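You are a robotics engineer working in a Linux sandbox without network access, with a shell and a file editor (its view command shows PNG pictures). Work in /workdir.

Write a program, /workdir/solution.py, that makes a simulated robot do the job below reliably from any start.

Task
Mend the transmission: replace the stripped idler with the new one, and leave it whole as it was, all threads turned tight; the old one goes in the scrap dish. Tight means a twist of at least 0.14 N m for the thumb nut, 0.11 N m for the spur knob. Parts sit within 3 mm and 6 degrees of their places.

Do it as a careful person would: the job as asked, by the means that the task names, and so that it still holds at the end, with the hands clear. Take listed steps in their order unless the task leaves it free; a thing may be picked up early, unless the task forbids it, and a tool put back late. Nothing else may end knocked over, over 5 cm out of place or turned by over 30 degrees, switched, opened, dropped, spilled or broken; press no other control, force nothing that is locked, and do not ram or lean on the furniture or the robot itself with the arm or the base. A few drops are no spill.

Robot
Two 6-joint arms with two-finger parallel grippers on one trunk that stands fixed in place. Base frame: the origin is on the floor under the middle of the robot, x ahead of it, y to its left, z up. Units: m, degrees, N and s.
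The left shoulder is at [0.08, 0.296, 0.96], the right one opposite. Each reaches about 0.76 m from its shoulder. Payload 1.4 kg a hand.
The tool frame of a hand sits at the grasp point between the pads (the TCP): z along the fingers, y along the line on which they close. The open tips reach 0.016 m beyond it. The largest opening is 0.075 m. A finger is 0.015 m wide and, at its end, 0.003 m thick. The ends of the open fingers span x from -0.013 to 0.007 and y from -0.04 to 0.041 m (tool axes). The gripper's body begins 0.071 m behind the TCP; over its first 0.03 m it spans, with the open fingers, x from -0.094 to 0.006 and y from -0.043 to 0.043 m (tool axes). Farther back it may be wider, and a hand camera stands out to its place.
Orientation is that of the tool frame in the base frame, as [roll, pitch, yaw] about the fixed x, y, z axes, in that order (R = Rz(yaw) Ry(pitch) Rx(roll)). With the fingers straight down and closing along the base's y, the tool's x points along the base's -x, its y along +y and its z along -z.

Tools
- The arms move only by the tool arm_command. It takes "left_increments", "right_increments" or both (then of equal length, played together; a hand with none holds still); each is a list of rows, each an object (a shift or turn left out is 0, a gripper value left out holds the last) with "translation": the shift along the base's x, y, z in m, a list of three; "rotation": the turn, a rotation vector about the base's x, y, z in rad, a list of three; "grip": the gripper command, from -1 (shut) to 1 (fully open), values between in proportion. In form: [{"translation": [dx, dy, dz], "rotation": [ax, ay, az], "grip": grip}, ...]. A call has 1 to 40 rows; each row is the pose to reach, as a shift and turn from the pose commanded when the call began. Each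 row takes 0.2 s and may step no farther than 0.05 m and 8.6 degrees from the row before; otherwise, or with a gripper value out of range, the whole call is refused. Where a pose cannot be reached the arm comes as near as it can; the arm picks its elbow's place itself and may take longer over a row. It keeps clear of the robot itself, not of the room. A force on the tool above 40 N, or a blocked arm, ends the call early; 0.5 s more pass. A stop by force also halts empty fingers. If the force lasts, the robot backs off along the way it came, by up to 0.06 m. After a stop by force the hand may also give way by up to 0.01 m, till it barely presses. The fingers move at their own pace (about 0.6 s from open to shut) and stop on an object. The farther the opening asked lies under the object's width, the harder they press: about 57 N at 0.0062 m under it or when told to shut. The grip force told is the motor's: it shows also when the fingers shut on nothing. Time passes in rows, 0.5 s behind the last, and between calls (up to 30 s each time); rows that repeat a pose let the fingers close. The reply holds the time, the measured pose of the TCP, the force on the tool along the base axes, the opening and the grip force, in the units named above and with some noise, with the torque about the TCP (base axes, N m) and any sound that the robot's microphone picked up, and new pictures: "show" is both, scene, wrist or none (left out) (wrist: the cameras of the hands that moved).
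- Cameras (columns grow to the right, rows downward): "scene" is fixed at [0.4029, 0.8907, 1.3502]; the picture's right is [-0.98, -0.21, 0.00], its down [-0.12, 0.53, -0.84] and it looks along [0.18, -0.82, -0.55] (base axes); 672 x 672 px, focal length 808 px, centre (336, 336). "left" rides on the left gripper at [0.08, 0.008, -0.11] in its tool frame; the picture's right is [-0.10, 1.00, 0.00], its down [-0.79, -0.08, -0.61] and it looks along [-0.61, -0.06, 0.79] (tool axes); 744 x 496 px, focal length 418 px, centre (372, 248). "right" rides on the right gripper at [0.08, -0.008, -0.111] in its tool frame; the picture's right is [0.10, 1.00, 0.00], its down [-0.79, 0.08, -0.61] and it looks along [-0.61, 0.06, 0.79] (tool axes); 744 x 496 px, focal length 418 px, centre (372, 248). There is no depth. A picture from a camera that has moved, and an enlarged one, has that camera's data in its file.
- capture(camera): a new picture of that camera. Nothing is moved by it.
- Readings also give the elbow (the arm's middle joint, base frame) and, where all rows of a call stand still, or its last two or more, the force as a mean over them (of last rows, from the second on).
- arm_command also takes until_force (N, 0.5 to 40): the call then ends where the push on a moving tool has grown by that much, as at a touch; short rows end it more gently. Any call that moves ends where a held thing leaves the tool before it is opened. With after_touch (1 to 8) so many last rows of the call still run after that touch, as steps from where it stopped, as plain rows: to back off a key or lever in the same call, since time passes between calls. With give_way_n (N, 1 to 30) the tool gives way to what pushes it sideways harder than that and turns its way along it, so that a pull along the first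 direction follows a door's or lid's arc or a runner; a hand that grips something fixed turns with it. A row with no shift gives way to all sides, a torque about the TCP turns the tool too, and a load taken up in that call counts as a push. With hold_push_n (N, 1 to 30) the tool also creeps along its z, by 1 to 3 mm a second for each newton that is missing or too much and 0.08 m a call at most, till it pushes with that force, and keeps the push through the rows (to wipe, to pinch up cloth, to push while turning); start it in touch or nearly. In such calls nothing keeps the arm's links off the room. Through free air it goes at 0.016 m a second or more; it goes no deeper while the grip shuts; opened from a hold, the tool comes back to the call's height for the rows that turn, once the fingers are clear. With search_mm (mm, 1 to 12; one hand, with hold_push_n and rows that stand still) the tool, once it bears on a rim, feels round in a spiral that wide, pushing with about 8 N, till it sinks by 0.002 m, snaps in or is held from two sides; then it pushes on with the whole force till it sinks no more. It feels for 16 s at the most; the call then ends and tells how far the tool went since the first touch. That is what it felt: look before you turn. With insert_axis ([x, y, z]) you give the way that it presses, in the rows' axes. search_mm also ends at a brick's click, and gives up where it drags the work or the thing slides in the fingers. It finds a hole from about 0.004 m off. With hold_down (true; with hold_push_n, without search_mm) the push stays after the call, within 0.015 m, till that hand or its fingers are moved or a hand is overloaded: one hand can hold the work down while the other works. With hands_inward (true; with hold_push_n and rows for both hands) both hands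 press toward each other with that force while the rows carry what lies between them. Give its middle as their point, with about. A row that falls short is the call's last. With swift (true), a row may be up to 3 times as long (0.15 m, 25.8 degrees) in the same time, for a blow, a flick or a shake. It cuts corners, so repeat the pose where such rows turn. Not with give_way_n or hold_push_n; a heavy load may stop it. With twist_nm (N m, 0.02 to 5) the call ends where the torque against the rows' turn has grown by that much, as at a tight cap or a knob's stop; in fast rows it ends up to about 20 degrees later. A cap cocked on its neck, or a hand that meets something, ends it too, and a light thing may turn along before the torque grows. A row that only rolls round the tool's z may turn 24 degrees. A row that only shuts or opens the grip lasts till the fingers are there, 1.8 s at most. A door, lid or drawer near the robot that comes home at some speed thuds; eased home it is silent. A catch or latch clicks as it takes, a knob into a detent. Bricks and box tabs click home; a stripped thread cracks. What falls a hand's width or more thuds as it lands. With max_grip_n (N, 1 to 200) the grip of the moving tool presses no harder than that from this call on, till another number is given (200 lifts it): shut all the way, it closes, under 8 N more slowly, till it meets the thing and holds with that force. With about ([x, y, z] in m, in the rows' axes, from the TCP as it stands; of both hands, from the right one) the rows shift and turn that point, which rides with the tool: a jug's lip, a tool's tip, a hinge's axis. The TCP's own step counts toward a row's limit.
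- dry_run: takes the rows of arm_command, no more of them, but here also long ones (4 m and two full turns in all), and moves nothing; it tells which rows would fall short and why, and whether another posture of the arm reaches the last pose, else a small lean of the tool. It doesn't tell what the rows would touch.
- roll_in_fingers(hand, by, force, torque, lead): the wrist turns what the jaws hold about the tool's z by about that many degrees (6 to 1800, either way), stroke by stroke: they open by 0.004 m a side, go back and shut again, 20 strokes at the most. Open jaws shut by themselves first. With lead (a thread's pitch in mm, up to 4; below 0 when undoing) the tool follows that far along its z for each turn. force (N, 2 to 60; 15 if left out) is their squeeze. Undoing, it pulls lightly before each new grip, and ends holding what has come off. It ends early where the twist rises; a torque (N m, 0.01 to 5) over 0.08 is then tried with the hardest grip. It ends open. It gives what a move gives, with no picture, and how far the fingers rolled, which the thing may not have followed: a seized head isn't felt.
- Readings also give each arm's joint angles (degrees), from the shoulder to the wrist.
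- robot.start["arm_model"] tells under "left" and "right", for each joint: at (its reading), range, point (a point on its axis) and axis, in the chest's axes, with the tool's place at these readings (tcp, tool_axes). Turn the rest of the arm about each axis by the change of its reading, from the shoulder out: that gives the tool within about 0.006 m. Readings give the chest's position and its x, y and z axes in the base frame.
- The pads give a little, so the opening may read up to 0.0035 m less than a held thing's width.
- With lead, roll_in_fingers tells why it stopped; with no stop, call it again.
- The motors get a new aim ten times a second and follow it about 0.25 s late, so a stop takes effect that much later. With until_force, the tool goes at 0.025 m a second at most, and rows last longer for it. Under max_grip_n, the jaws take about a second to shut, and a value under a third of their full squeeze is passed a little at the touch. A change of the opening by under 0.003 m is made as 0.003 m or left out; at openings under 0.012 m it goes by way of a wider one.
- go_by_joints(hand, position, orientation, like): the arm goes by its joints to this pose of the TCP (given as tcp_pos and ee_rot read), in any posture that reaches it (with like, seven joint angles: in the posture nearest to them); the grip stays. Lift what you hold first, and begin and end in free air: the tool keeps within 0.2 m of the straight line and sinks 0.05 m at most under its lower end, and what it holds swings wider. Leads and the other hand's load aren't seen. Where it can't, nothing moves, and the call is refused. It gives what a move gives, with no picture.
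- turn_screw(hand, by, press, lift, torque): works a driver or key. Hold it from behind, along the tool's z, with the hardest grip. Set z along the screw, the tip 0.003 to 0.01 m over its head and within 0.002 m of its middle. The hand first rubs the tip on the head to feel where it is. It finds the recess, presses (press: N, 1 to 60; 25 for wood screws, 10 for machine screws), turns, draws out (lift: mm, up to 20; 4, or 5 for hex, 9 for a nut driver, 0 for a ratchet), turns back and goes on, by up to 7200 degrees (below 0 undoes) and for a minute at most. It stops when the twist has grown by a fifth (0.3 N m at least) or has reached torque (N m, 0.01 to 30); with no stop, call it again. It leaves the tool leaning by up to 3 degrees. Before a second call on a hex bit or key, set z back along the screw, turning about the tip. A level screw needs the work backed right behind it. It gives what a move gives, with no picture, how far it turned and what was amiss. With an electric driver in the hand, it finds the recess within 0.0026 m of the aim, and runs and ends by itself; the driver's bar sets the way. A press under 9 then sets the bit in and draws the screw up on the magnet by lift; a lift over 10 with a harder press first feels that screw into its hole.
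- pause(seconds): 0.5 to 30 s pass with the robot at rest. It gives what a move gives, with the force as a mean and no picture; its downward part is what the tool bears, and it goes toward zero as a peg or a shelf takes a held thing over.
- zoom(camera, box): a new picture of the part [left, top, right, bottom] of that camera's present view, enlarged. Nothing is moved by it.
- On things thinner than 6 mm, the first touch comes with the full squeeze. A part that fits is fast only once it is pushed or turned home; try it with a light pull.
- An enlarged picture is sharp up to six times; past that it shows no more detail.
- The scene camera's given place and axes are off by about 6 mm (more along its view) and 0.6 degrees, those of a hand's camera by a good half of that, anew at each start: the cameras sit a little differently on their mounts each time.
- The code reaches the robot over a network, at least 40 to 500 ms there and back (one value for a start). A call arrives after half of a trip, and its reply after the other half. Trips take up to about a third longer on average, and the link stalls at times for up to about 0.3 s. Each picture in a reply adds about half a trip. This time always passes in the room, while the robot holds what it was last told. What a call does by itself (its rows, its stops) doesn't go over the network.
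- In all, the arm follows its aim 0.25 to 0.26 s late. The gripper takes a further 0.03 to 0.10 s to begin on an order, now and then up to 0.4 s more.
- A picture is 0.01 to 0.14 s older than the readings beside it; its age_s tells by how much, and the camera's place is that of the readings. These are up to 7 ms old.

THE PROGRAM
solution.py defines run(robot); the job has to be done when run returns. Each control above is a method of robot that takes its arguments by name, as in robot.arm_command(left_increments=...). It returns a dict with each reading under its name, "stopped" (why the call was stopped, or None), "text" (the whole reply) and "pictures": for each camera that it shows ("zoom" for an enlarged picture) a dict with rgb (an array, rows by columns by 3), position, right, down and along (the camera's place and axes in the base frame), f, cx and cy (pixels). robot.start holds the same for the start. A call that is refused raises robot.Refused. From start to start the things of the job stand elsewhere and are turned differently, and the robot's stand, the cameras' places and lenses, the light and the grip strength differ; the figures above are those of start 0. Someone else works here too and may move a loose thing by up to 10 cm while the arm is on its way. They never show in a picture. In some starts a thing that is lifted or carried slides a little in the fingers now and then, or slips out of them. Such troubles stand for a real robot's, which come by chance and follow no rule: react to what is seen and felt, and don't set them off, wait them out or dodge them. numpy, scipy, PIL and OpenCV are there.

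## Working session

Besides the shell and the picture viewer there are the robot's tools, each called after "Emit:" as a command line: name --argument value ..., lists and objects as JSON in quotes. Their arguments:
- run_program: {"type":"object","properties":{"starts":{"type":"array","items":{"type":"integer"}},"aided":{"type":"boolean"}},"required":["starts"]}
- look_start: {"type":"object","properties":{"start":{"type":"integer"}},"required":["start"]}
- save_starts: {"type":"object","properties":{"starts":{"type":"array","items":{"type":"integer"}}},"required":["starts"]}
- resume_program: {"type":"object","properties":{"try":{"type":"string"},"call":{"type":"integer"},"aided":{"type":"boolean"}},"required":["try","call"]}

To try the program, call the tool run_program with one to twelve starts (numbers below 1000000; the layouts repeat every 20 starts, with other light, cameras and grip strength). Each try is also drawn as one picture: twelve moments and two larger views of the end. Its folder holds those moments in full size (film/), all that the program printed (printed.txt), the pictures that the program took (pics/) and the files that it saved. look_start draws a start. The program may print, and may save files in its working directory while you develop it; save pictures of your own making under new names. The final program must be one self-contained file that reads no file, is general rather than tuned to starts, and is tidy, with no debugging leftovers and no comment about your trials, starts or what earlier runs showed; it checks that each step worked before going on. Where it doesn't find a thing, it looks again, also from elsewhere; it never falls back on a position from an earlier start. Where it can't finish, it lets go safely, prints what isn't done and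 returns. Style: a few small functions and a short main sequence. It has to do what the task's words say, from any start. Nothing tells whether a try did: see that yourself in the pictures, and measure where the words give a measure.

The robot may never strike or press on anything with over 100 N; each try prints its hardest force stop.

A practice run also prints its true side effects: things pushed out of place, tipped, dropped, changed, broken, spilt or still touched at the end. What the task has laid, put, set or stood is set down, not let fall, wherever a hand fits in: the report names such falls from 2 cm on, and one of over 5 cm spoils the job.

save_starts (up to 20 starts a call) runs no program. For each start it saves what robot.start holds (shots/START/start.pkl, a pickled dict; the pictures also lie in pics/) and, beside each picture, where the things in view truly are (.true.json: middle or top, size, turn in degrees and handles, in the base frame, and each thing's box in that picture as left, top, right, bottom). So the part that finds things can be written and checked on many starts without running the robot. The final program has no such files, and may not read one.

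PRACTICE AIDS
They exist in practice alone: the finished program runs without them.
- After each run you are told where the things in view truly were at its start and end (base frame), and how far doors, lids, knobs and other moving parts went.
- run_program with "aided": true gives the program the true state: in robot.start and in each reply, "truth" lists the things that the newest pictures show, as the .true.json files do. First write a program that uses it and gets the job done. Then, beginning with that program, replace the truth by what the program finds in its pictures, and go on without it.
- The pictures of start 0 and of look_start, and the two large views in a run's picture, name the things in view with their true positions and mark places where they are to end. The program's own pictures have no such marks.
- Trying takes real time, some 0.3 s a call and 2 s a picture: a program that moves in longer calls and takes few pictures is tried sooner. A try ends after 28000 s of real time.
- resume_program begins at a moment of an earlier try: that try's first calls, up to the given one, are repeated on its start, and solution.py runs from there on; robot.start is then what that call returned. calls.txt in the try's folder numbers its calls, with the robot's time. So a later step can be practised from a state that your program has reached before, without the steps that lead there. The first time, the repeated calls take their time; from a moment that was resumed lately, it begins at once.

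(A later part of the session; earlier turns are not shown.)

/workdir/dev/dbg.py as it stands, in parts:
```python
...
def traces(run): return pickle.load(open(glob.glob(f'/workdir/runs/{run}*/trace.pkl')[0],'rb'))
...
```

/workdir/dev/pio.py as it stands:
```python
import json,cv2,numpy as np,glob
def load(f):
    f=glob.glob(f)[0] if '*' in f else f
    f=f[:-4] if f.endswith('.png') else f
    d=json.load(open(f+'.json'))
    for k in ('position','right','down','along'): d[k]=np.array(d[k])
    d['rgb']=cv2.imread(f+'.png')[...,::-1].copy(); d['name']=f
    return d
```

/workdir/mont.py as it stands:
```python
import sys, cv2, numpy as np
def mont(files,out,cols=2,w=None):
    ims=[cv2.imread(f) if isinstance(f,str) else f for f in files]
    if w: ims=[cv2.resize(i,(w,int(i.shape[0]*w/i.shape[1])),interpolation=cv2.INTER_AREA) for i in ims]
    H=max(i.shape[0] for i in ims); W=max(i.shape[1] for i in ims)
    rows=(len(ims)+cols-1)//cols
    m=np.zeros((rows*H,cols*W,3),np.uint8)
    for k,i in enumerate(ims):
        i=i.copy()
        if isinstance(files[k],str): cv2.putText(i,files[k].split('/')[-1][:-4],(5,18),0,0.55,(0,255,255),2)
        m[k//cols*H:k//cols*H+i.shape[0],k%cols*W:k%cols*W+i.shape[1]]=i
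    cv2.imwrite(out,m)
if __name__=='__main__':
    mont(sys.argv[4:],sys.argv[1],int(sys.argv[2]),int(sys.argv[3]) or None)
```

```bash
cd /workdir && cat runs/010_start2/printed.txt | cut -c1-200 | head -230; tail -5 runs/010_start2/calls.txt
```

```text
[0] == step 0
[3] #0 n37 f418 share 0.90 d [ 16.4  -3.1 -11.4] [-0.4  2.8  3.9]
[3] == step 1
[5] #1 n37 f418 share 0.97 d [6.8 0.  0.2] [0.2 0.2 0.5]
[7] #2 n37 f418 share 0.87 d [-1.6 -1.5 -1.9] [ 0.1  0.2 -0.2]
[9] #3 n37 f418 share 0.88 d [ 1.4 -2.2  1.6] [-0.2  0.3  0.1]
[11] #4 n37 f418 share 0.84 d [ 0.3 -0.1  0.1] [ 0.4  0.2 -0. ]
[11] == step 2
[13] #5 n37 f418 share 0.83 d [-2.2 -2.3  0.5] [-0.2  0.3 -0.2]
[13] #6 n5 f418 share 0.30 d [-0.1 -1.2  2.9] [-0.   0.1 -0. ]
[15] #7 n37 f418 share 0.98 d [-1.8  0.9  0.3] [-0.1  0.1  0. ]
[15] #8 n5 f418 share 0.66 d [-2.9  2.5 -1.3] [-0. -0.  0.]
[15] #9 n5 f418 share 0.43 d [ 0.   3.4 -2.8] [ 0.1 -0.1  0. ]
[15] found new idler [-175.5 -140.5    0. ] 0.0 err [ 1.5 -0.5  0.5] yaw -23.0 tilt 0
[15] == step 3
[17] #10 n37 f418 share 0.86 d [ 2.1  2.  -0.3] [0.  0.1 0.2]
[17] #11 n1 f418 share 0.29 d [-3.4  0.  -3.3] [ 0.2  0.2 -0.1]
[19] #12 n37 f418 share 0.95 d [-1.2 -0.9 -0.2] [-0.1 -0.  -0. ]
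[19] #13 n1 f418 share 0.71 d [ 3.4 -9.7 -0. ] [1.6 2.5 0.4]
[19] found scrap dish [  15.9 -313.8    0. ] 0.3 err [ 0.9 -1.8  0.5] yaw -91.0 tilt 0
[19] == step 4
[19] take off spur knob 20 [-90, -75, -60, -45, -30, -15, 0, 15, 30, 45]
[21] #14 n37 f418 share 0.81 d [ 1.   0.7 -2.3] [ 0.5 -0.2 -0.1]
[25] #15 n37 f418 share 0.80 d [-0.9 -1.5 -0.2] [ 0.1 -0.  -0.1]
[26] #16 n4 f2140 share 0.62 d [-0.  -0.2  0.3] [ 1.1 -0.1 -0. ]
[33] grip spur knob | l t37 pads [ 0.5 30.9 68. ] lag [ 0.1 -0.6 -3.7] -0.2 F [-1.3 -0.3 -0.2] Tz 0.01 w 22.8 sq 50.8
[35] pull 1.2 | l t42 pads [ 0.5 33.1 69.3] lag [  0.5   3.1 -15.7] 0.2 F [-2.8  2.7 -7.4] Tz -0.05 w 22.8 sq 51.0
[39] grip spur knob | l t49 pads [ 0.7 29.9 70.5] lag [ 2.2 -0.4  2.5] 0.2 F [-1.2 -0.2 -0.3] Tz 0.04 w 22.3 sq 50.6
[41] pull 0.5 | l t54 pads [ 1.4 33.3 71.5] lag [  1.5   3.2 -13.8] 0.1 F [-9.5  4.4 -5.6] Tz -0.11 w 22.3 sq 51.0
[44] grip spur knob | l t61 pads [ 0.8 30.1 70.1] lag [1.5 0.5 0.4] -0.3 F [ 1.5 -0.7  0. ] Tz 0.00 w 22.8 sq 50.6
[46] pull 0.9 | l t65 pads [ 1.  33.6 71.4] lag [  1.1   3.5 -14.4] 0.0 F [-1.2  2.4 -5.7] Tz -0.08 w 22.8 sq 51.2
[51] grip spur knob | l t74 pads [ 0.6 29.7 71.8] lag [ 0.7 -1.4  1.9] -0.1 F [ 0.3 -0.6  1.1] Tz 0.03 w 22.3 sq 50.6
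[53] pull 1.0 | l t78 pads [ 1.2 33.7 72.7] lag [  1.2   3.6 -13.4] 0.3 F [-7.1  5.1 -6.8] Tz -0.08 w 22.3 sq 51.2
[56] grip spur knob | l t85 pads [ 0.6 29.3 73.3] lag [ 1.  -0.7  2.4] -0.1 F [-1.9  0.4 -0.1] Tz 0.01 w 22.8 sq 51.2
[58] pull 1.2 | l t90 pads [ 1.5 33.5 74.8] lag [  1.5   3.5 -11.7] 0.2 F [-0.5  3.2 -8.7] Tz -0.09 w 22.8 sq 50.6
[60] grip spur knob | l t95 pads [ 0.6 29.2 72.9] lag [ 0.5 -0.8  0. ] -0.0 F [-1.2 -0.1  0.6] Tz 0.03 w 22.3 sq 50.7
[62] pull 1.4 | l t100 pads [ 2.  34.4 74.7] lag [  2.    4.3 -12.3] 0.3 F [ 1.6 -0.3 -7.9] Tz -0.07 w 22.3 sq 51.2
[66] grip spur knob | l t107 pads [ 0.8 31.1 71.7] lag [ 1.6 -0.6  3. ] -0.0 F [-0.8 -0.1  1.1] Tz 0.01 w 22.8 sq 51.1
[68] pull 0.5 | l t112 pads [ 0.8 33.3 73.1] lag [  0.9   3.3 -14.2] 0.3 F [-3.7  2.7 -8.4] Tz -0.11 w 22.8 sq 51.4
[72] grip spur knob | l t119 pads [ 0.8 29.8 73.5] lag [1.7 0.  2.3] -0.1 F [-1.4  0.4  0.3] Tz 0.02 w 22.3 sq 51.1
[74] pull 0.4 | l t124 pads [ 1.3 33.6 75. ] lag [  1.3   3.6 -12.6] 0.4 F [-0.5  2.7 -5.3] Tz -0.10 w 22.3 sq 51.2
[77] grip spur knob | l t131 pads [ 0.7 29.8 75. ] lag [ 0.  -0.2  2.7] -0.2 F [ 0.6 -1.1  1.3] Tz -0.01 w 22.8 sq 50.7
[79] pull 1.3 | l t135 pads [ 2.2 33.5 76.4] lag [  2.2   3.5 -11.7] 0.3 F [ 0.2  1.4 -5.2] Tz -0.07 w 22.8 sq 51.2
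[82] grip spur knob | l t142 pads [ 0.8 31.6 74.3] lag [ 1.5 -0.3  2.5] 0.2 F [-1.8  0.8  0.8] Tz 0.01 w 22.3 sq 51.1
[84] pull 0.3 | l t147 pads [ 0.9 32.6 75.4] lag [  0.9   2.6 -13. ] 0.4 F [-7.2  4.5 -6.8] Tz -0.10 w 22.3 sq 51.3
[89] grip spur knob | l t155 pads [ 0.8 30.5 74.6] lag [0.6 0.7 1.7] 0.2 F [-0.2  0.2  0.4] Tz 0.02 w 22.7 sq 50.6
[91] pull 0.6 | l t160 pads [ 1.1 33.  76.1] lag [  1.1   3.  -12.7] 0.3 F [ 1.1  1.7 -7.3] Tz -0.06 w 22.7 sq 51.2
[94] grip spur knob | l t166 pads [ 0.8 30.6 75.8] lag [1.4 1.4 2.3] 0.1 F [-1.6  0.2  0.5] Tz 0.02 w 22.4 sq 50.7
[96] pull 0.7 | l t171 pads [ 1.2 33.7 77.1] lag [  1.3   3.7 -12. ] 0.5 F [ 3.2 -0.4 -6.2] Tz 0.00 w 22.3 sq 51.2
[99] grip spur knob | l t178 pads [ 0.8 29.9 76.1] lag [ 1.8 -0.2  2.8] 0.2 F [-2.7  0.9 -0.2] Tz 0.04 w 22.7 sq 50.9
[101] pull 0.1 | l t182 pads [ 2.5 34.5 76.8] lag [  2.5   4.4 -12.7] 0.2 F [-10.    4.1  -4.3] Tz -0.01 w 22.7 sq 51.3
[106] grip spur knob | l t190 pads [ 0.5 29.5 74.2] lag [2.4 0.6 0.6] 0.2 F [ 0.2 -0.1  1.1] Tz 0.03 w 22.4 sq 51.0
[108] pull 0.4 | l t195 pads [ 1.5 33.7 74.8] lag [  1.6   3.7 -15.1] 0.7 F [-5.9  3.4 -8.5] Tz -0.05 w 22.3 sq 50.9
[111] grip spur knob | l t202 pads [ 0.8 30.6 76.1] lag [1.7 0.2 1.3] -0.0 F [0.7 0.3 0.3] Tz -0.04 w 22.7 sq 51.6
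[113] pull 1.4 | l t206 pads [ 0.8 33.1 77.4] lag [  0.8   3.1 -12.9] -0.0 F [-1.7  2.3 -7.2] Tz -0.09 w 22.7 sq 50.6
[116] grip spur knob | l t213 pads [ 0.8 29.  77.1] lag [ 1.6 -0.9  2.4] -0.1 F [-1.3 -0.2 -0.9] Tz 0.02 w 22.4 sq 50.9
[118] pull 6.7 | l t218 pads [ 0.6 34.9 84.9] lag [ 0.8  4.9 -5.7] 0.1 F [-7.9  4.  -0.9] Tz 0.00 w 22.3 sq 51.4
[119] pull 18.6 | l t219 pads [ 1.7 33.9 96.8] lag [ 1.8  3.8 -5.9] 0.1 F [ 8.9 -3.9 -0.1] Tz -0.05 w 22.3 sq 50.9
[120] == holding spur knob
[122] #17 n4 f1996 share 0.54 d [-0.8 -0.  -0.1] [0.2 0.9 0.1]
[122] in hand spur knob [-0.9  0.  -0.1  0.2  0.9  0.1] err [2.7 0.7 0.4] yaw -146.0 tilt 1
[125] down spur knob [-104.4   51.4    0.6] | l t225 pads [-102.7   51.2    9.3] lag [1.2 4.2 8.4] 0.3 F [-4.7  2.   8.2] Tz 0.02 w 22.3 sq 51.6
[127] == step 5
[127] take off spur gear 20 [-60, -45, -30, -15, 0]
[129] #18 n33 f418 share 0.88 d [1.8 2.  0.1] [-0.   0.1  0.3]
[133] #19 n33 f418 share 0.88 d [-0.5  0.4  0.1] [-0.1  0.1  0. ]
[134] #20 n5 f1357 share 0.73 d [-0.5  1.2  0.7] [-0.5 -0.3  0. ]
[136] grip spur gear | l t235 pads [-0.  29.2 63.8] lag [1.3 0.8 4. ] 0.2 F [0.4 0.3 0.8] Tz -0.01 w 16.2 sq 50.3
[137] == holding spur gear
[139] #21 n5 f1306 share 0.61 d [-1.   0.5  2.1] [ 1.  -1.6  0.2]
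[139] in hand spur gear [-0.7  0.7  2.1  1.  -1.6  0.2] err [-3.8  0.3  2.5] yaw -45.0 tilt 2
[143] down spur gear [-103.7   -9.9    2.9] | l t243 pads [-101.9  -10.5   15.6] lag [ 3.8  0.4 12.6] -0.1 F [-1.8  0.5  9.2] Tz 0.04 w 16.2 sq 51.0
[145] == step 6
[145] take off near thumb nut 20 [-90, -75, -60, -45, -30, -15, 0, 15, 30, 45]
[147] #22 n28 f418 share 0.93 d [-0.  -0.1 -0.5] [ 0.  -0.  -0.1]
[151] #23 n28 f418 share 0.92 d [-0.3  0.6  0.2] [-0.2  0.  -0. ]
[152] #24 n3 f2442 share 0.95 d [-0.1  0.7  0.8] [-0.  -0.1  0. ]
[159] grip near thumb nut | l t257 pads [-0.2 71.6 56. ] lag [ 0.1  0.  -1.9] -0.1 F [ 0.3 -0.5 -0.9] Tz -0.02 w 18.8 sq 51.0
[161] pull 1.1 | l t262 pads [-1.2 69.3 57. ] lag [ -1.1  -0.6 -12.9] -0.1 F [-3.6  1.2 -7.3] Tz -0.10 w 18.8 sq 51.6
[165] grip near thumb nut | l t269 pads [-0.4 70.1 56.8] lag [2.2 1.4 3.6] 0.1 F [0.6 0.4 1.1] Tz 0.00 w 18.5 sq 50.7
[167] pull 1.3 | l t274 pads [-1.5 69.4 58.1] lag [ -1.4  -0.4 -12.2] 0.1 F [-5.2  3.  -9.5] Tz -0.05 w 18.5 sq 50.9
[171] grip near thumb nut | l t281 pads [-0.4 70.  56.4] lag [1.4 2.  2.2] 0.3 F [-2.4  0.   0.5] Tz 0.01 w 18.8 sq 50.9
[173] pull 1.0 | l t286 pads [-0.7 69.5 57.7] lag [ -0.6  -0.4 -13. ] 0.1 F [-4.6  2.1 -7.6] Tz -0.01 w 18.8 sq 51.3
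[177] grip near thumb nut | l t293 pads [-0.3 69.9 56.3] lag [2.1 0.1 1.6] 0.2 F [-2.   0.5  0.4] Tz 0.02 w 18.3 sq 50.8
[179] pull 1.4 | l t298 pads [ 0.4 70.9 58. ] lag [  0.5   1.1 -13.1] 0.2 F [ 4.7 -1.2 -7.9] Tz 0.03 w 18.3 sq 50.9
[182] grip near thumb nut | l t304 pads [-0.2 70.8 57.9] lag [ 1.2 -0.1  1.7] -0.2 F [ 1.3 -0.3  0.9] Tz 0.03 w 18.8 sq 51.1
[184] pull 1.4 | l t309 pads [-1.  68.8 59.5] lag [ -0.9  -1.1 -11.9] 0.1 F [-2.2  1.4 -6.1] Tz -0.07 w 18.8 sq 51.0
[187] grip near thumb nut | l t316 pads [-0.2 71.  57.6] lag [1.5 0.6 0.7] 0.2 F [ 0.8 -1.   0.5] Tz -0.02 w 18.5 sq 50.9
[189] pull 0.7 | l t321 pads [-1.1 68.6 59.1] lag [ -1.   -1.2 -12.7] -0.2 F [-6.   3.1 -8.1] Tz -0.08 w 18.5 sq 51.0
[193] grip near thumb nut | l t328 pads [-0.1 70.6 58.3] lag [2.2 0.4 2.4] 0.2 F [-1.8  0.   0.2] Tz 0.06 w 18.8 sq 51.0
[195] pull 1.0 | l t333 pads [-0.5 69.7 59.7] lag [ -0.4  -0.1 -12.5] -0.5 F [-4.3  1.5 -5.7] Tz -0.08 w 18.8 sq 51.4
[199] grip near thumb nut | l t340 pads [-0.1 69.7 58.5] lag [ 2.5 -1.1  3.4] -0.2 F [-2.4 -0.2 -0.1] Tz -0.01 w 18.3 sq 50.9
[201] pull 1.0 | l t345 pads [-0.2 69.5 59.7] lag [ -0.1  -0.4 -12.9] 0.0 F [-5.4  2.6 -5.9] Tz -0.07 w 18.3 sq 50.8
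[204] grip near thumb nut | l t352 pads [-0.1 70.4 59.6] lag [ 1.7 -0.2  0.5] 0.0 F [ 0.6 -0.6 -0.9] Tz 0.02 w 18.8 sq 51.2
[206] pull 0.5 | l t356 pads [-0.2 69.2 60.7] lag [ -0.2  -0.7 -12.2] -0.1 F [-0.3  1.1 -7.5] Tz -0.10 w 18.8 sq 51.4
[211] grip near thumb nut | l t365 pads [-0.2 70.7 58.3] lag [ 1.7  0.3 -0.8] 0.2 F [-2.2 -0.3 -0.2] Tz 0.02 w 18.5 sq 50.3
[213] pull 1.4 | l t369 pads [-1.  68.7 59.7] lag [ -0.9  -1.1 -13.6] -0.3 F [-3.5  2.5 -6.7] Tz -0.06 w 18.5 sq 51.5
[216] grip near thumb nut | l t376 pads [-0.3 69.8 57.2] lag [ 1.5 -0.6 -1.4] 0.1 F [ 1.3 -0.4  0.6] Tz 0.04 w 18.8 sq 50.7
[218] pull 1.0 | l t381 pads [-0.5 69.2 58.6] lag [ -0.4  -0.7 -15.1] 0.1 F [-1.8  1.9 -5.5] Tz -0.11 w 18.8 sq 51.2
[222] grip near thumb nut | l t388 pads [-0.1 70.  59.2] lag [ 2.9 -0.6  1.8] 0.2 F [-0.1  0.5  1.1] Tz 0.01 w 18.3 sq 51.3
[224] pull 1.0 | l t393 pads [-0.9 69.5 60.2] lag [ -0.8  -0.4 -13.8] 0.0 F [-8.9  4.8 -5.5] Tz -0.12 w 18.3 sq 50.6
[229] grip near thumb nut | l t401 pads [-0.2 70.  59.3] lag [ 1.1 -0.1 -3.5] 0.2 F [-0.5  0.5  0.1] Tz 0.04 w 18.8 sq 51.2
[231] pull 0.7 | l t406 pads [-0.8 69.1 60.5] lag [ -0.7  -0.8 -13.9] 0.1 F [-5.9  3.6 -7.8] Tz -0.07 w 18.8 sq 50.6
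[235] grip near thumb nut | l t413 pads [-0.2 70.4 59.2] lag [4.1 0.1 0.6] 0.1 F [ 0.1  0.1 -0.2] Tz -0.01 w 18.5 sq 50.9
[237] pull 1.1 | l t418 pads [-0.6 69.2 60.5] lag [ -0.5  -0.7 -14.4] 0.1 F [-3.3  2.7 -6.7] Tz -0.13 w 18.3 sq 51.0
[242] grip near thumb nut | l t426 pads [-0.6 69.8 56.8] lag [ 2.2 -1.3 -3.9] -0.3 F [-3.4  1.  -0.2] Tz -0.03 w 18.8 sq 51.2
[244] pull 0.8 | l t430 pads [-1.  69.6 58.5] lag [ -0.9  -0.3 -16.7] -0.1 F [-1.7  1.1 -7.2] Tz -0.09 w 18.8 sq 51.4
[249] grip near thumb nut | l t438 pads [-0.1 70.1 58.6] lag [ 2.5 -0.9 -3.3] -0.1 F [ 3.5 -1.2  0.1] Tz 0.00 w 18.5 sq 51.1
[251] pull 8.7 | l t443 pads [-1.5 68.1 68.7] lag [-1.3 -1.8 -6.9] -0.2 F [ 1.5  0.  -1.8] Tz -0.03 w 18.5 sq 51.3
[252] pull 22.2 | l t444 pads [ 0.7 69.  82.2] lag [ 0.8 -0.9 -5.4] -0.1 F [-5.1  2.  -1. ] Tz -0.03 w 18.5 sq 50.8
[253] == holding near thumb nut
[255] #25 n3 f2256 share 0.98 d [-0.2  0.   1. ] [-0.1 -1.1 -0.1]
[255] in hand near thumb nut [-0.   0.   1.  -0.1 -1.1 -0.1] err [-0.6  1.2  2. ] yaw -149.0 tilt 1
[258] down near thumb nut [-118.6   94.6    3.3] | l t451 pads [-118.6   94.6    9.4] lag [1.7 1.3 9.1] -0.0 F [-3.9  1.9  8.2] Tz 0.00 w 18.3 sq 51.6
[260] == step 7
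[260] take off far thumb nut 25 [-90, -75, -60, -45, -30, -15, 0, 15, 30]
[262] #26 n25 f418 share 0.99 d [-1.4 -4.1  0.5] [-0.  -0.1 -0.3]
[271] #27 n25 f418 share 0.99 d [-0.3  1.   0.7] [ 0.1 -0.1  0.2]
[272] #28 n3 f2442 share 0.89 d [0.  0.8 0.6] [-0.3  0.   0. ]
[279] grip far thumb nut | l t468 pads [  0.1 -69.5  53.4] lag [ 3.3  0.5 -0.8] 0.0 F [-0.2  0.2 -0.1] Tz 0.04 w 19.0 sq 51.0
[281] pull 1.0 | l t473 pads [  0.8 -68.4  55.5] lag [  0.9   1.7 -14.4] 0.1 F [-8.2  7.5 -5.6] Tz -0.09 w 18.8 sq 50.9
[284] grip far thumb nut | l t479 pads [  0.5 -70.4  55.7] lag [ 2.6 -1.8  0.9] -0.1 F [1.  0.5 0.3] Tz 0.01 w 18.8 sq 50.9
[286] pull 1.8 | l t484 pads [  1.7 -68.2  57.1] lag [  1.9   1.7 -13.1] 0.5 F [ 4.  -2.3 -5.2] Tz -0.05 w 18.8 sq 50.8
[291] grip far thumb nut | l t491 pads [  0.6 -70.1  53.2] lag [ 2.4 -1.3 -3.9] -0.3 F [-1.  -0.2 -0.3] Tz 0.03 w 19.0 sq 50.5
[293] pull 0.9 | l t496 pads [  2.  -67.7  55.1] lag [  2.2   2.3 -15.5] 0.3 F [-10.6   8.4  -4. ] Tz -0.08 w 18.8 sq 51.7
[296] grip far thumb nut | l t502 pads [  0.6 -70.5  55.7] lag [ 2.7 -1.5 -0.1] -0.0 F [0.  0.1 0.3] Tz -0.03 w 18.8 sq 50.7
[298] pull 0.3 | l t507 pads [  2.  -67.6  57.1] lag [  2.1   2.4 -13.8] 0.2 F [-7.6  7.1 -8.2] Tz -0.06 w 18.8 sq 50.9
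[303] grip far thumb nut | l t515 pads [  0.7 -68.9  55.7] lag [ 3.5  1.1 -4.7] -0.1 F [-7.4  2.4 -1.1] Tz 0.00 w 18.8 sq 51.2
[305] pull 0.7 | l t519 pads [  0.8 -68.4  56.2] lag [  1.    1.6 -15. ] -0.0 F [-10.3   9.   -4.3] Tz -0.05 w 18.8 sq 51.2
[310] grip far thumb nut | l t527 pads [  0.1 -69.8  52.5] lag [ 5.  -1.1 -2.5] -0.2 F [-0.3  0.   0. ] Tz 0.00 w 19.0 sq 50.7
[312] pull 0.2 | l t532 pads [  2.3 -67.6  55.3] lag [  2.5   2.4 -16.4] 0.3 F [-7.3  6.9 -5.3] Tz -0.05 w 18.8 sq 51.2
[317] grip far thumb nut | l t540 pads [  0.5 -69.3  55.9] lag [ 2.6 -0.8  0.1] -0.4 F [-3.7  1.1 -0.2] Tz -0.01 w 18.8 sq 51.0
[319] pull -0.1 | l t544 pads [  0.9 -68.   56.2] lag [  1.    2.1 -15.7] 0.3 F [-10.9   8.1  -5. ] Tz -0.03 w 18.6 sq 50.8
[324] grip far thumb nut | l t552 pads [  0.2 -70.6  57.6] lag [ 1.6 -0.6 -4.7] 0.2 F [ 2.5 -0.9 -0.6] Tz 0.00 w 18.6 sq 51.0
[326] pull 1.7 | l t557 pads [  1.6 -68.4  58.9] lag [  1.8   1.6 -13.3] 0.5 F [ 3.4  0.5 -6.9] Tz -0.06 w 18.5 sq 50.5
[331] grip far thumb nut | l t565 pads [  0.7 -69.3  56.1] lag [ 2.4 -0.6 -3.8] -0.0 F [ 0.  -0.2 -0.2] Tz -0.02 w 18.5 sq 50.6
[333] pull 0.5 | l t569 pads [  0.6 -68.3  56.6] lag [  0.8   1.7 -15.9] 0.2 F [-9.   7.8 -6.3] Tz -0.07 w 18.5 sq 51.0
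[338] grip far thumb nut | l t577 pads [  0.9 -69.9  59.1] lag [ 2.5 -0.5 -3. ] 0.1 F [ 1.2 -1.7  0.1] Tz 0.02 w 18.3 sq 50.9
[340] pull 1.4 | l t582 pads [  1.6 -68.   60. ] lag [  1.7   2.  -12.9] 0.5 F [-2.1  3.7 -4.6] Tz -0.03 w 18.3 sq 51.2
[344] grip far thumb nut | l t589 pads [  0.8 -70.1  59.5] lag [ 2.9 -0.3  0.9] -0.1 F [-2.6  0.9  0.2] Tz 0.00 w 18.3 sq 51.2
[346] pull 0.8 | l t593 pads [  1.7 -68.   60.3] lag [  1.8   2.  -13. ] 0.6 F [-1.4  3.3 -5.1] Tz -0.08 w 18.3 sq 50.8
[349] grip far thumb nut | l t600 pads [  0.6 -68.9  58.8] lag [3.1 0.8 0.6] -0.1 F [-0.9  0.3  0.7] Tz 0.04 w 18.3 sq 51.1
[351] pull 1.0 | l t604 pads [  0.6 -68.6  59.3] lag [  0.8   1.4 -14.3] 0.3 F [-11.8  10.2  -3.9] Tz -0.07 w 18.3 sq 51.0
[354] grip far thumb nut | l t611 pads [  0.5 -69.7  59.1] lag [ 2.7 -0.6  0.6] -0.0 F [-0.2 -0.3  0.1] Tz -0.02 w 18.3 sq 51.0
[356] pull 1.5 | l t616 pads [  0.9 -68.5  60.5] lag [  1.    1.5 -13.4] 0.2 F [-8.4  8.1 -7.8] Tz -0.09 w 18.3 sq 50.9
[360] grip far thumb nut | l t623 pads [  0.8 -71.   60.8] lag [ 1.4 -2.6  1. ] 0.2 F [-0.5 -0.5  0.6] Tz 0.04 w 18.3 sq 50.7
[362] pull 0.9 | l t627 pads [  2.4 -67.7  61.6] lag [  2.6   2.3 -12.7] 0.3 F [-5.3  5.9 -5.7] Tz -0.06 w 18.3 sq 50.8
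[367] grip far thumb nut | l t635 pads [  0.4 -68.8  59.5] lag [ 2.7  2.3 -4.2] 0.0 F [ 1.6 -0.6  0. ] Tz 0.01 w 18.5 sq 51.4
[369] pull 0.6 | l t640 pads [  0.6 -68.3  59.7] lag [  0.7   1.8 -14.9] -0.2 F [-11.2   8.7  -3.7] Tz -0.02 w 18.5 sq 51.3
[374] grip far thumb nut | l t648 pads [  0.4 -70.2  58.1] lag [ 4.  -0.7 -2.2] -0.2 F [ 3.5 -2.1  1. ] Tz 0.01 w 18.3 sq 51.0
[376] pull 1.4 | l t652 pads [  1.1 -68.4  59.2] lag [  1.3   1.6 -15.7] 0.4 F [-4.2  4.8 -7. ] Tz -0.03 w 18.3 sq 51.4
[379] grip far thumb nut | l t659 pads [  0.6 -70.2  60.9] lag [ 2.5 -0.2  1.3] 0.0 F [-1.2 -0.1  0. ] Tz 0.04 w 18.3 sq 51.0
[381] pull 1.3 | l t663 pads [  1.7 -67.8  62.2] lag [  1.9   2.2 -13. ] 0.3 F [-10.    9.5  -7. ] Tz -0.07 w 18.3 sq 51.5
[386] grip far thumb nut | l t671 pads [  0.8 -69.8  61.3] lag [3.3 0.1 0.7] -0.1 F [-2.7  0.3  1.1] Tz 0.04 w 18.3 sq 51.0
[388] pull 10.4 | l t676 pads [  3.5 -69.7  72.7] lag [ 3.6  0.3 -3. ] -0.0 F [-3.4  2.7 -1.2] Tz -0.02 w 18.3 sq 50.9
[389] pull 20.1 | l t676 pads [  2.8 -69.8  82.4] lag [ 2.9  0.2 -5.3] 0.0 F [-8.   6.5 -1.9] Tz -0.04 w 18.3 sq 50.4
[390] == holding far thumb nut
[392] #29 n3 f2281 share 0.97 d [-1.   0.2 -0.1] [-0.5 -1.  -0.1]
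[392] in hand far thumb nut [-0.8  0.1 -0.1 -0.5 -1.  -0.1] err [0.9 2.1 0.5] yaw -119.0 tilt 1
[396] down far thumb nut [-149.2   34.5    0.7] | l t684 pads [-148.5   34.4   10.4] lag [4.7 0.  6.8] 0.1 F [-1.   1.3  6.3] Tz 0.01 w 18.3 sq 50.6
[398] == step 8
[398] take off cover 20 [-90]
[400] #30 n22 f418 share 0.95 d [ 1.   1.7 -1.2] [-0.2  0.7  0.2]
[406] #31 n22 f418 share 0.92 d [-0.3 -1.6  1.3] [ 0.1  0.2 -0.2]
[407] #32 n2 f440 share 0.85 d [ 1.8 -0.7  2.1] [ 0.1 -0.6  0. ]
[411] grip cover | l t697 pads [-0.6  0.2 38.1] lag [ 3.9 -0.3  3.2] 0.3 F [-3.   1.4  0.1] Tz 0.01 w 54.5 sq 51.1
[412] == holding cover
[414] #33 n2 f430 share 0.99 d [-0.6  0.  -0.3] [ 0.4  0.5 -0.2]
[414] in hand cover [-0.8  0.1 -0.3  0.4  0.5 -0.2] err [-0.   4.8 -0.4] yaw -1.0 tilt 1
[416] down cover [-27.2 213.9   0.5] | l t706 pads [-26.7 213.8  13.9] lag [ 2.8 -1.2  6.5] -0.3 F [ 1.6 -0.2  3.2] Tz -0.04 w 54.5 sq 51.3
[418] == step 9
[420] #34 n1 f418 share 0.75 d [  8.3 -11.3  -0.1] [ 0.6  1.9 -0.2]
[420] found scrap dish [  18.8 -316.9    0. ] -0.2 err [ 3.8 -4.9  0.5] yaw -91.0 tilt 0
[420] take off stripped idler 20 [-90, -80]
[422] #35 n20 f418 share 0.96 d [-0.2  1.  -1. ] [ 0.2 -0.2 -0.1]
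[428] #36 n20 f418 share 0.96 d [-0.2  0.9 -0.2] [ 0.1 -0.2  0.1]
[429] #37 n5 f1922 share 0.42 d [-1.  -0.1  0.7] [-0.2  0.  -0. ]
[436] grip stripped idler | l t725 pads [-0.5  8.3 37.6] lag [ 3.6  1.  -3.7] -0.1 F [ 0.7 -0.5  0. ] Tz -0.01 w 25.9 sq 50.8
Traceback (most recent call last):
  File "solution.py", line 1001, in run
    try: _run(s)
         ~~~~^^^
  File "solution.py", line 935, in run
    step(bench, *things)
    ~~~~^^^^^^^^^^^^^^^^
  File "solution.py", line 917, in scrap
    arm = fetch(bench, part, [(arm, lean) for lean in LEANS for arm in bench.arms if reach(arm, lean) is not None])
  File "solution.py", line 895, in fetch
    take_off(bench, part)
    ~~~~~~~~^^^^^^^^^^^^^
  File "solution.py", line 877, in take_off
    grip(arm, part, part.place)
    ~~~~^^^^^^^^^^^^^^^^^^^^^^^
  File "solution.py", line 757, in grip
    raise Mishap(f'the fingers missed the {part.name}')
<run_path>.Mishap: the fingers missed the stripped idler
432 721.6 s arm_command
433 722.3 s arm_command
434 723.1 s arm_command
435 724.0 s arm_command
436 724.9 s arm_command
```

View /workdir/runs/010_start2/film.png

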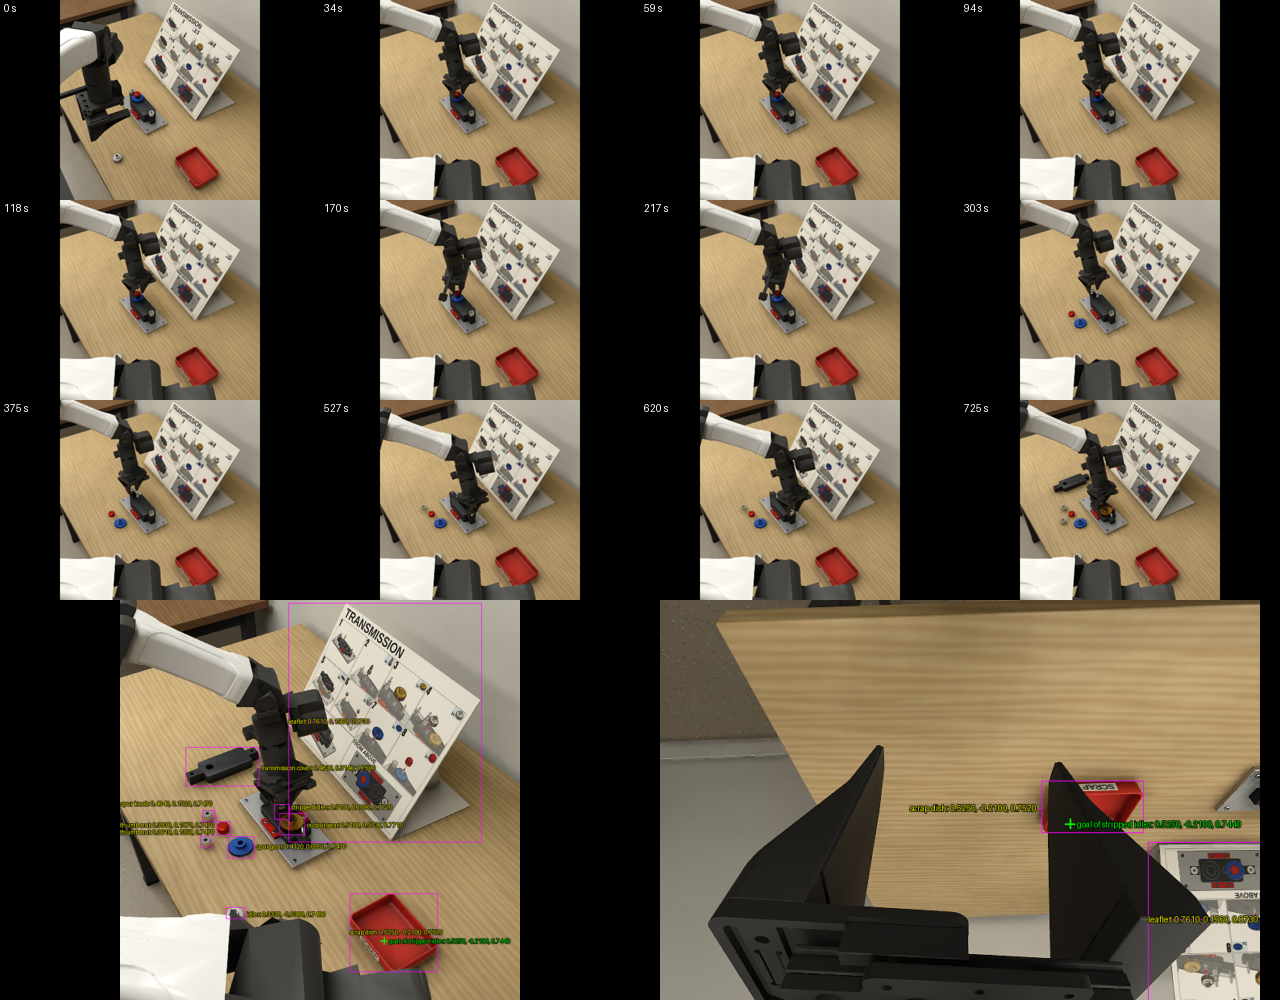

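```bash
cd /workdir && cat > dev/g1.py <<'E'
import sys; sys.path.insert(0,'/workdir/dev')
from dbg import *
TR,log,marks=traces(sys.argv[1])
a,b=int(sys.argv[2]),int(sys.argv[3])
prev=None
for n,name,k,o in log:
    s='left' if 'left_increments' in k or 'right_increments' not in k else 'right'
    if s+'_tcp_pos' not in o: continue
    p=np.array(o[s+'_tcp_pos'])*1e3
    if a<=n<=b:
        rows=k.get(s+'_increments',[])
        d=np.array(rows[-1]['translation'])*1e3 if rows else None
        print(n,name,len(rows),'cmd',d,np.degrees(rows[-1]['rotation']) if rows else '','moved',p-prev,'q',np.array(o[s+'_joint angles']),'F',np.array(o[s+'_wrist_force']),'w',o[s+'_grip_width'])
    prev=p
E
python3 dev/g1.py 010_start2 21 40; python3 dev/g1.py 010_start2 421 436; python3 dev/g1.py 010_start2 261 280
```

```text
22 arm_command 1 cmd [  1.03   0.16 -14.94] [ 0.38 -0.1  -0.13] moved [  0.5   0.1 -14.9] q [ 17.3  51.8   0.   61.9  62.3  70.5 -67. ] F [-0.1  0.3  0.1] w 0.037
23 arm_command 1 cmd [-1.16 -1.23 -3.68] [-0.    0.24 -0.2 ] moved [-2.3 -1.6 -5.4] q [ 17.6  52.2   0.   62.5  61.7  70.6 -67. ] F [-6.6  2.   0.7] w 0.037
24 arm_command 1 cmd [  0.15  -0.05 -12.02] [ 0. -0.  0.] moved [  1.   -0.2 -10.8] q [ 17.6  52.8   0.   63.8  59.6  70.6 -67. ] F [0.1 0.1 1.6] w 0.037
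27 arm_command 1 cmd [-1.47 -2.5  -0.61] [-0.06  0.08 -0.28] moved [-0.9 -3.8 -1.7] q [ 18.   52.8   0.   64.1  59.1  70.4 -67. ] F [-5.1  1.9  1.1] w 0.037
28 arm_command 1 cmd [0.04 2.03 0.91] [0.12 0.17 0.18] moved [-1.9  0.8 -1. ] q [ 17.9  52.8   0.   64.3  59.3  70.4 -66.9] F [-5.1  1.8 -0.2] w 0.037
29 arm_command 1 cmd [1.57 1.35 1.73] [-0.01 -0.14  0.12] moved [2.8 1.4 2.8] q [ 17.7  53.2   0.   63.2  60.   70.3 -67. ] F [-3.2  1.  -0.6] w 0.037
30 arm_command 1 cmd [-0.61  0.27 -0.54] [ 0.07 -0.13 -0.03] moved [-0.7 -0.9 -0.2] q [ 17.8  53.1   0.   63.4  59.9  70.4 -67. ] F [ 6.2 -1.5  0.8] w 0.037
31 arm_command 1 cmd [-0.04  0.98 -0.38] [ 0.07 -0.14  0.05] moved [-1.7  2.4 -4.3] q [ 17.7  53.    0.   64.5  59.1  70.6 -67.1] F [ 1.9 -0.5  0.9] w 0.037
32 arm_command 1 cmd [ 1.28 -0.94  3.07] [-0.16 -0.23 -0.01] moved [ 0.5 -0.2  1.1] q [ 17.6  53.    0.   64.2  59.4  70.4 -67.1] F [ 0.3 -0.7 -0.7] w 0.037
33 arm_command 1 cmd [0. 0. 0.] [-0. -0.  0.] moved [ 1.7 -0.1 -0.3] q [ 17.6  53.1   0.   64.2  59.   70.5 -67.2] F [-1.3 -0.3 -0.2] w 0.0228
34 arm_command 17 cmd [ 2.04 -9.4  -1.38] [  6.47  -0.86 134.84] moved [ 3.3 -6.1 -0.5] q [ 21.6  52.2   0.   65.8  56.7 107.8  69.6] F [-8.7  3.4 -0.4] w 0.0228
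35 arm_command 1 cmd [-0.14  0.06 14.01] [-0.  0. -0.] moved [-0.9  0.3  1.2] q [ 21.6  52.2   0.   65.6  57.2 107.8  69.7] F [-2.8  2.7 -7.4] w 0.0228
36 arm_command 20 cmd [ -2.33   7.9  -12.92] [  -6.65    0.95 -134.82] moved [-2.2  5.   4.7] q [ 17.7  52.8   0.   63.5  59.9  70.6 -66.9] F [-10.7   2.1  -0.1] w 0.0368
37 arm_command 1 cmd [-0.6  -0.07 -1.57] [-0.11  0.15 -0.06] moved [ 0.4 -0.5  0.2] q [ 17.7  52.7   0.   63.6  59.7  70.6 -66.9] F [-0.3  0.2  0.7] w 0.0368
38 arm_command 1 cmd [-0.92  0.32 -1.75] [-0.05  0.24 -0.01] moved [-1.5  0.3 -2.2] q [ 17.8  52.6   0.   64.2  59.3  70.6 -66.9] F [ 0.2 -0.3  0. ] w 0.0368
39 arm_command 1 cmd [0. 0. 0.] [-0. -0.  0.] moved [ 1.   0.  -0.9] q [ 17.7  52.9   0.   63.9  59.4  70.7 -66.9] F [-1.2 -0.2 -0.3] w 0.0223
40 arm_command 17 cmd [ 3.98 -8.2   2.6 ] [  7.19  -0.95 134.87] moved [ 3.7 -4.6 -0.2] q [ 21.7  51.9   0.   65.6  56.9 108.2  69.5] F [-3.7  2.8 -0.5] w 0.0223
421 arm_command 10 cmd [ 84.35 248.83 -66.8 ] [  4.96   6.53 -56.76] moved [ 87.1 249.7 -69.5] q [ 20.   56.1   0.   58.6  60.6  70.8 -63.9] F [ 1.6 -1.7  1.9] w 0.0284
423 arm_command 1 cmd [ -0.07   0.75 -13.96] [ 0.2  -0.06 -0.08] moved [ -0.1  -1.2 -13.2] q [ 20.2  57.1   0.   59.6  58.7  70.9 -64.1] F [-9.5  2.7  0. ] w 0.0284
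424 arm_command 1 cmd [-3.14  1.55 -2.03] [-0.18  0.17 -0.12] moved [-3.7  2.6 -5.2] q [ 20.   57.    0.   61.2  57.9  70.6 -64.4] F [ 8.9 -2.5 -0.7] w 0.0284
425 arm_command 1 cmd [-0.13 -0.52  2.12] [-0.05 -0.35 -0.02] moved [-1.7 -0.8 -0.7] q [ 20.1  56.5   0.   62.2  57.3  70.6 -64.4] F [10.8 -2.7 -0.7] w 0.0284
426 arm_command 1 cmd [1.22 0.11 2.7 ] [-0.06 -0.2   0.09] moved [1.5 1.4 2.8] q [ 19.9  56.    0.   62.5  57.   70.5 -64.5] F [ 5.2 -2.  -1.3] w 0.0284
427 arm_command 1 cmd [  0.14  -0.05 -12.04] [-0. -0.  0.] moved [ 1.2 -0.6 -5.2] q [ 20.   56.2   0.   63.5  55.4  70.7 -64.4] F [-9.2  3.   1.6] w 0.0284
430 arm_command 1 cmd [-1.07  0.98 -5.42] [0.34 0.42 0.13] moved [-1.2  0.9 -4.7] q [ 19.9  56.6   0.   63.7  55.1  70.6 -64.5] F [-1.  -0.6  0.3] w 0.0284
431 arm_command 1 cmd [-0.   -0.61 -1.42] [ 0.12  0.24 -0.02] moved [ 0.1 -1.6 -3.4] q [ 20.1  57.4   0.   62.9  55.4  70.6 -64.5] F [-8.7  2.3  1. ] w 0.0284
432 arm_command 1 cmd [-0.11  0.68  1.28] [ 0.07 -0.07  0.17] moved [0.4 1.4 0. ] q [ 19.9  57.4   0.   63.   55.3  70.6 -64.5] F [0.4 0.5 0.2] w 0.0284
433 arm_command 1 cmd [-0.39 -0.46  1.28] [ 0.07 -0.07  0.01] moved [0.1 0.1 0.1] q [ 19.9  57.4   0.   63.   55.3  70.6 -64.5] F [ 0.8 -0.2  0.5] w 0.0284
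434 arm_command 1 cmd [-0.47 -0.53  1.2 ] [ 0.07 -0.07  0.01] moved [-0.3 -0.4  0. ] q [ 19.9  57.4   0.   63.1  55.3  70.6 -64.5] F [ 0.5 -0.3 -1.1] w 0.0284
435 arm_command 1 cmd [-0.17 -0.22  1.2 ] [ 0.07 -0.08  0.09] moved [-1.1  0.5 -0.7] q [ 20.   57.1   0.   63.6  55.   70.8 -64.1] F [ 7.4 -3.2 -1.6] w 0.0284
436 arm_command 1 cmd [0. 0. 0.] [-0.  0.  0.] moved [ 0.3  0.4 -0.4] q [ 20.   57.2   0.   63.6  54.9  71.1 -64.2] F [ 0.7 -0.5  0. ] w 0.0259
261 arm_command 14 cmd [ 123.13 -152.55   52.58] [ -8.04  -3.62 -74.29] moved [ 125.  -155.8   59.2] q [ 26.   61.2   0.   46.2  63.3  67.5 -56.7] F [-9.2  4.  -0.6] w 0.0335
263 arm_command 1 cmd [ -1.55  -3.94 -12.49] [-0.08 -0.07 -0.34] moved [ -0.2  -3.4 -10.9] q [ 26.3  61.7   0.   47.9  60.9  67.3 -57.1] F [ 5.1 -1.   0.6] w 0.0335
264 arm_command 1 cmd [-3.58 -1.57 -2.44] [ 0.01  0.31 -0.08] moved [-3.9 -1.9 -5.1] q [ 26.6  62.    0.   48.6  60.5  67.2 -56.8] F [-11.1   4.5   0.5] w 0.0335
265 arm_command 1 cmd [-0.42 -0.07  1.68] [-0.1  -0.14 -0.05] moved [-0.1 -0.4  0.5] q [ 26.7  61.9   0.   48.6  60.5  67.2 -56.9] F [-1.2  0.8  0.2] w 0.0335
266 arm_command 1 cmd [-0.38  0.27  1.25] [-0.1  -0.14  0.03] moved [-0.9  0.2 -2. ] q [ 26.7  61.3   0.   50.1  59.4  67.2 -56.9] F [ 5.  -2.2  0.2] w 0.0335
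267 arm_command 1 cmd [0.32 0.1  2.84] [-0.12  0.01  0.12] moved [-1.2  0.1 -0.2] q [ 26.8  61.3   0.   50.   59.7  67.2 -56.8] F [-0.2  0.1 -1.3] w 0.0335
268 arm_command 1 cmd [1.22 0.04 2.99] [-0.18 -0.22  0.06] moved [ 0.9 -1.2  5.1] q [ 26.8  61.4   0.   48.8  60.7  67.2 -56.8] F [-0.9  0.5 -1. ] w 0.0335
269 arm_command 1 cmd [ 0.57  0.97 -1.07] [-0.11 -0.14  0.11] moved [0.6 0.6 0.9] q [ 26.6  61.3   0.   48.8  60.7  66.8 -56.8] F [ 3.9 -1.  -0.7] w 0.0335
270 arm_command 1 cmd [  0.11  -0.06 -12.01] [ 0. -0.  0.] moved [ 1.7 -1.6 -4.8] q [ 26.7  61.3   0.   50.1  58.7  66.8 -56.8] F [ 1.1 -1.1  0. ] w 0.0335
273 arm_command 1 cmd [-1.09  3.36 -6.64] [0.64 0.32 0.31] moved [-2.9  3.2 -9.7] q [ 26.5  61.1   0.   52.5  57.   66.9 -56.7] F [ 2.4 -1.6  1.3] w 0.0335
274 arm_command 1 cmd [ 1.17 -0.11  0.6 ] [ 0.31 -0.12 -0.07] moved [ 0.9 -0.1  2.1] q [ 26.6  61.2   0.   51.8  57.5  67.3 -56.6] F [ 0.6 -0.5  0.2] w 0.0335
275 arm_command 1 cmd [ 0.44 -0.04 -1.07] [ 0.05  0.07 -0.09] moved [ 0.6  0.3 -0.2] q [ 26.5  61.2   0.   51.9  57.4  67.2 -56.6] F [-0.2 -0.3  0.5] w 0.0335
276 arm_command 1 cmd [-0.01 -0.27 -0.9 ] [ 0.13  0.15 -0.12] moved [ 1.   0.9 -1.9] q [ 26.5  61.8   0.   51.1  57.8  67.5 -56.7] F [-10.    4.1   0.1] w 0.0335
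277 arm_command 1 cmd [-0.84 -0.98  0.6 ] [-0.11  0.05 -0.17] moved [-0.4 -0.2 -0.4] q [ 26.5  62.1   0.   50.6  58.2  67.4 -56.8] F [-9.8  3.8 -0.7] w 0.0335
278 arm_command 1 cmd [-0.52 -0.84  0.93] [-0.17 -0.1  -0.02] moved [-0.9 -0.6 -1.3] q [ 26.6  61.9   0.   51.3  57.7  67.4 -56.8] F [ 1.3  0.7 -0.8] w 0.0335
279 arm_command 1 cmd [0. 0. 0.] [-0. -0.  0.] moved [ 0.4  0.  -0.1] q [ 26.6  62.    0.   51.2  57.7  67.5 -56.8] F [-0.2  0.2 -0.1] w 0.019
280 arm_command 16 cmd [ 4.21 -8.55  0.96] [  5.67  -1.98 120.  ] moved [ 2.  -7.5  0.4] q [ 33.   62.3   0.   50.2  58.6 111.   65. ] F [-5.8  5.3  0.1] w 0.0188
```

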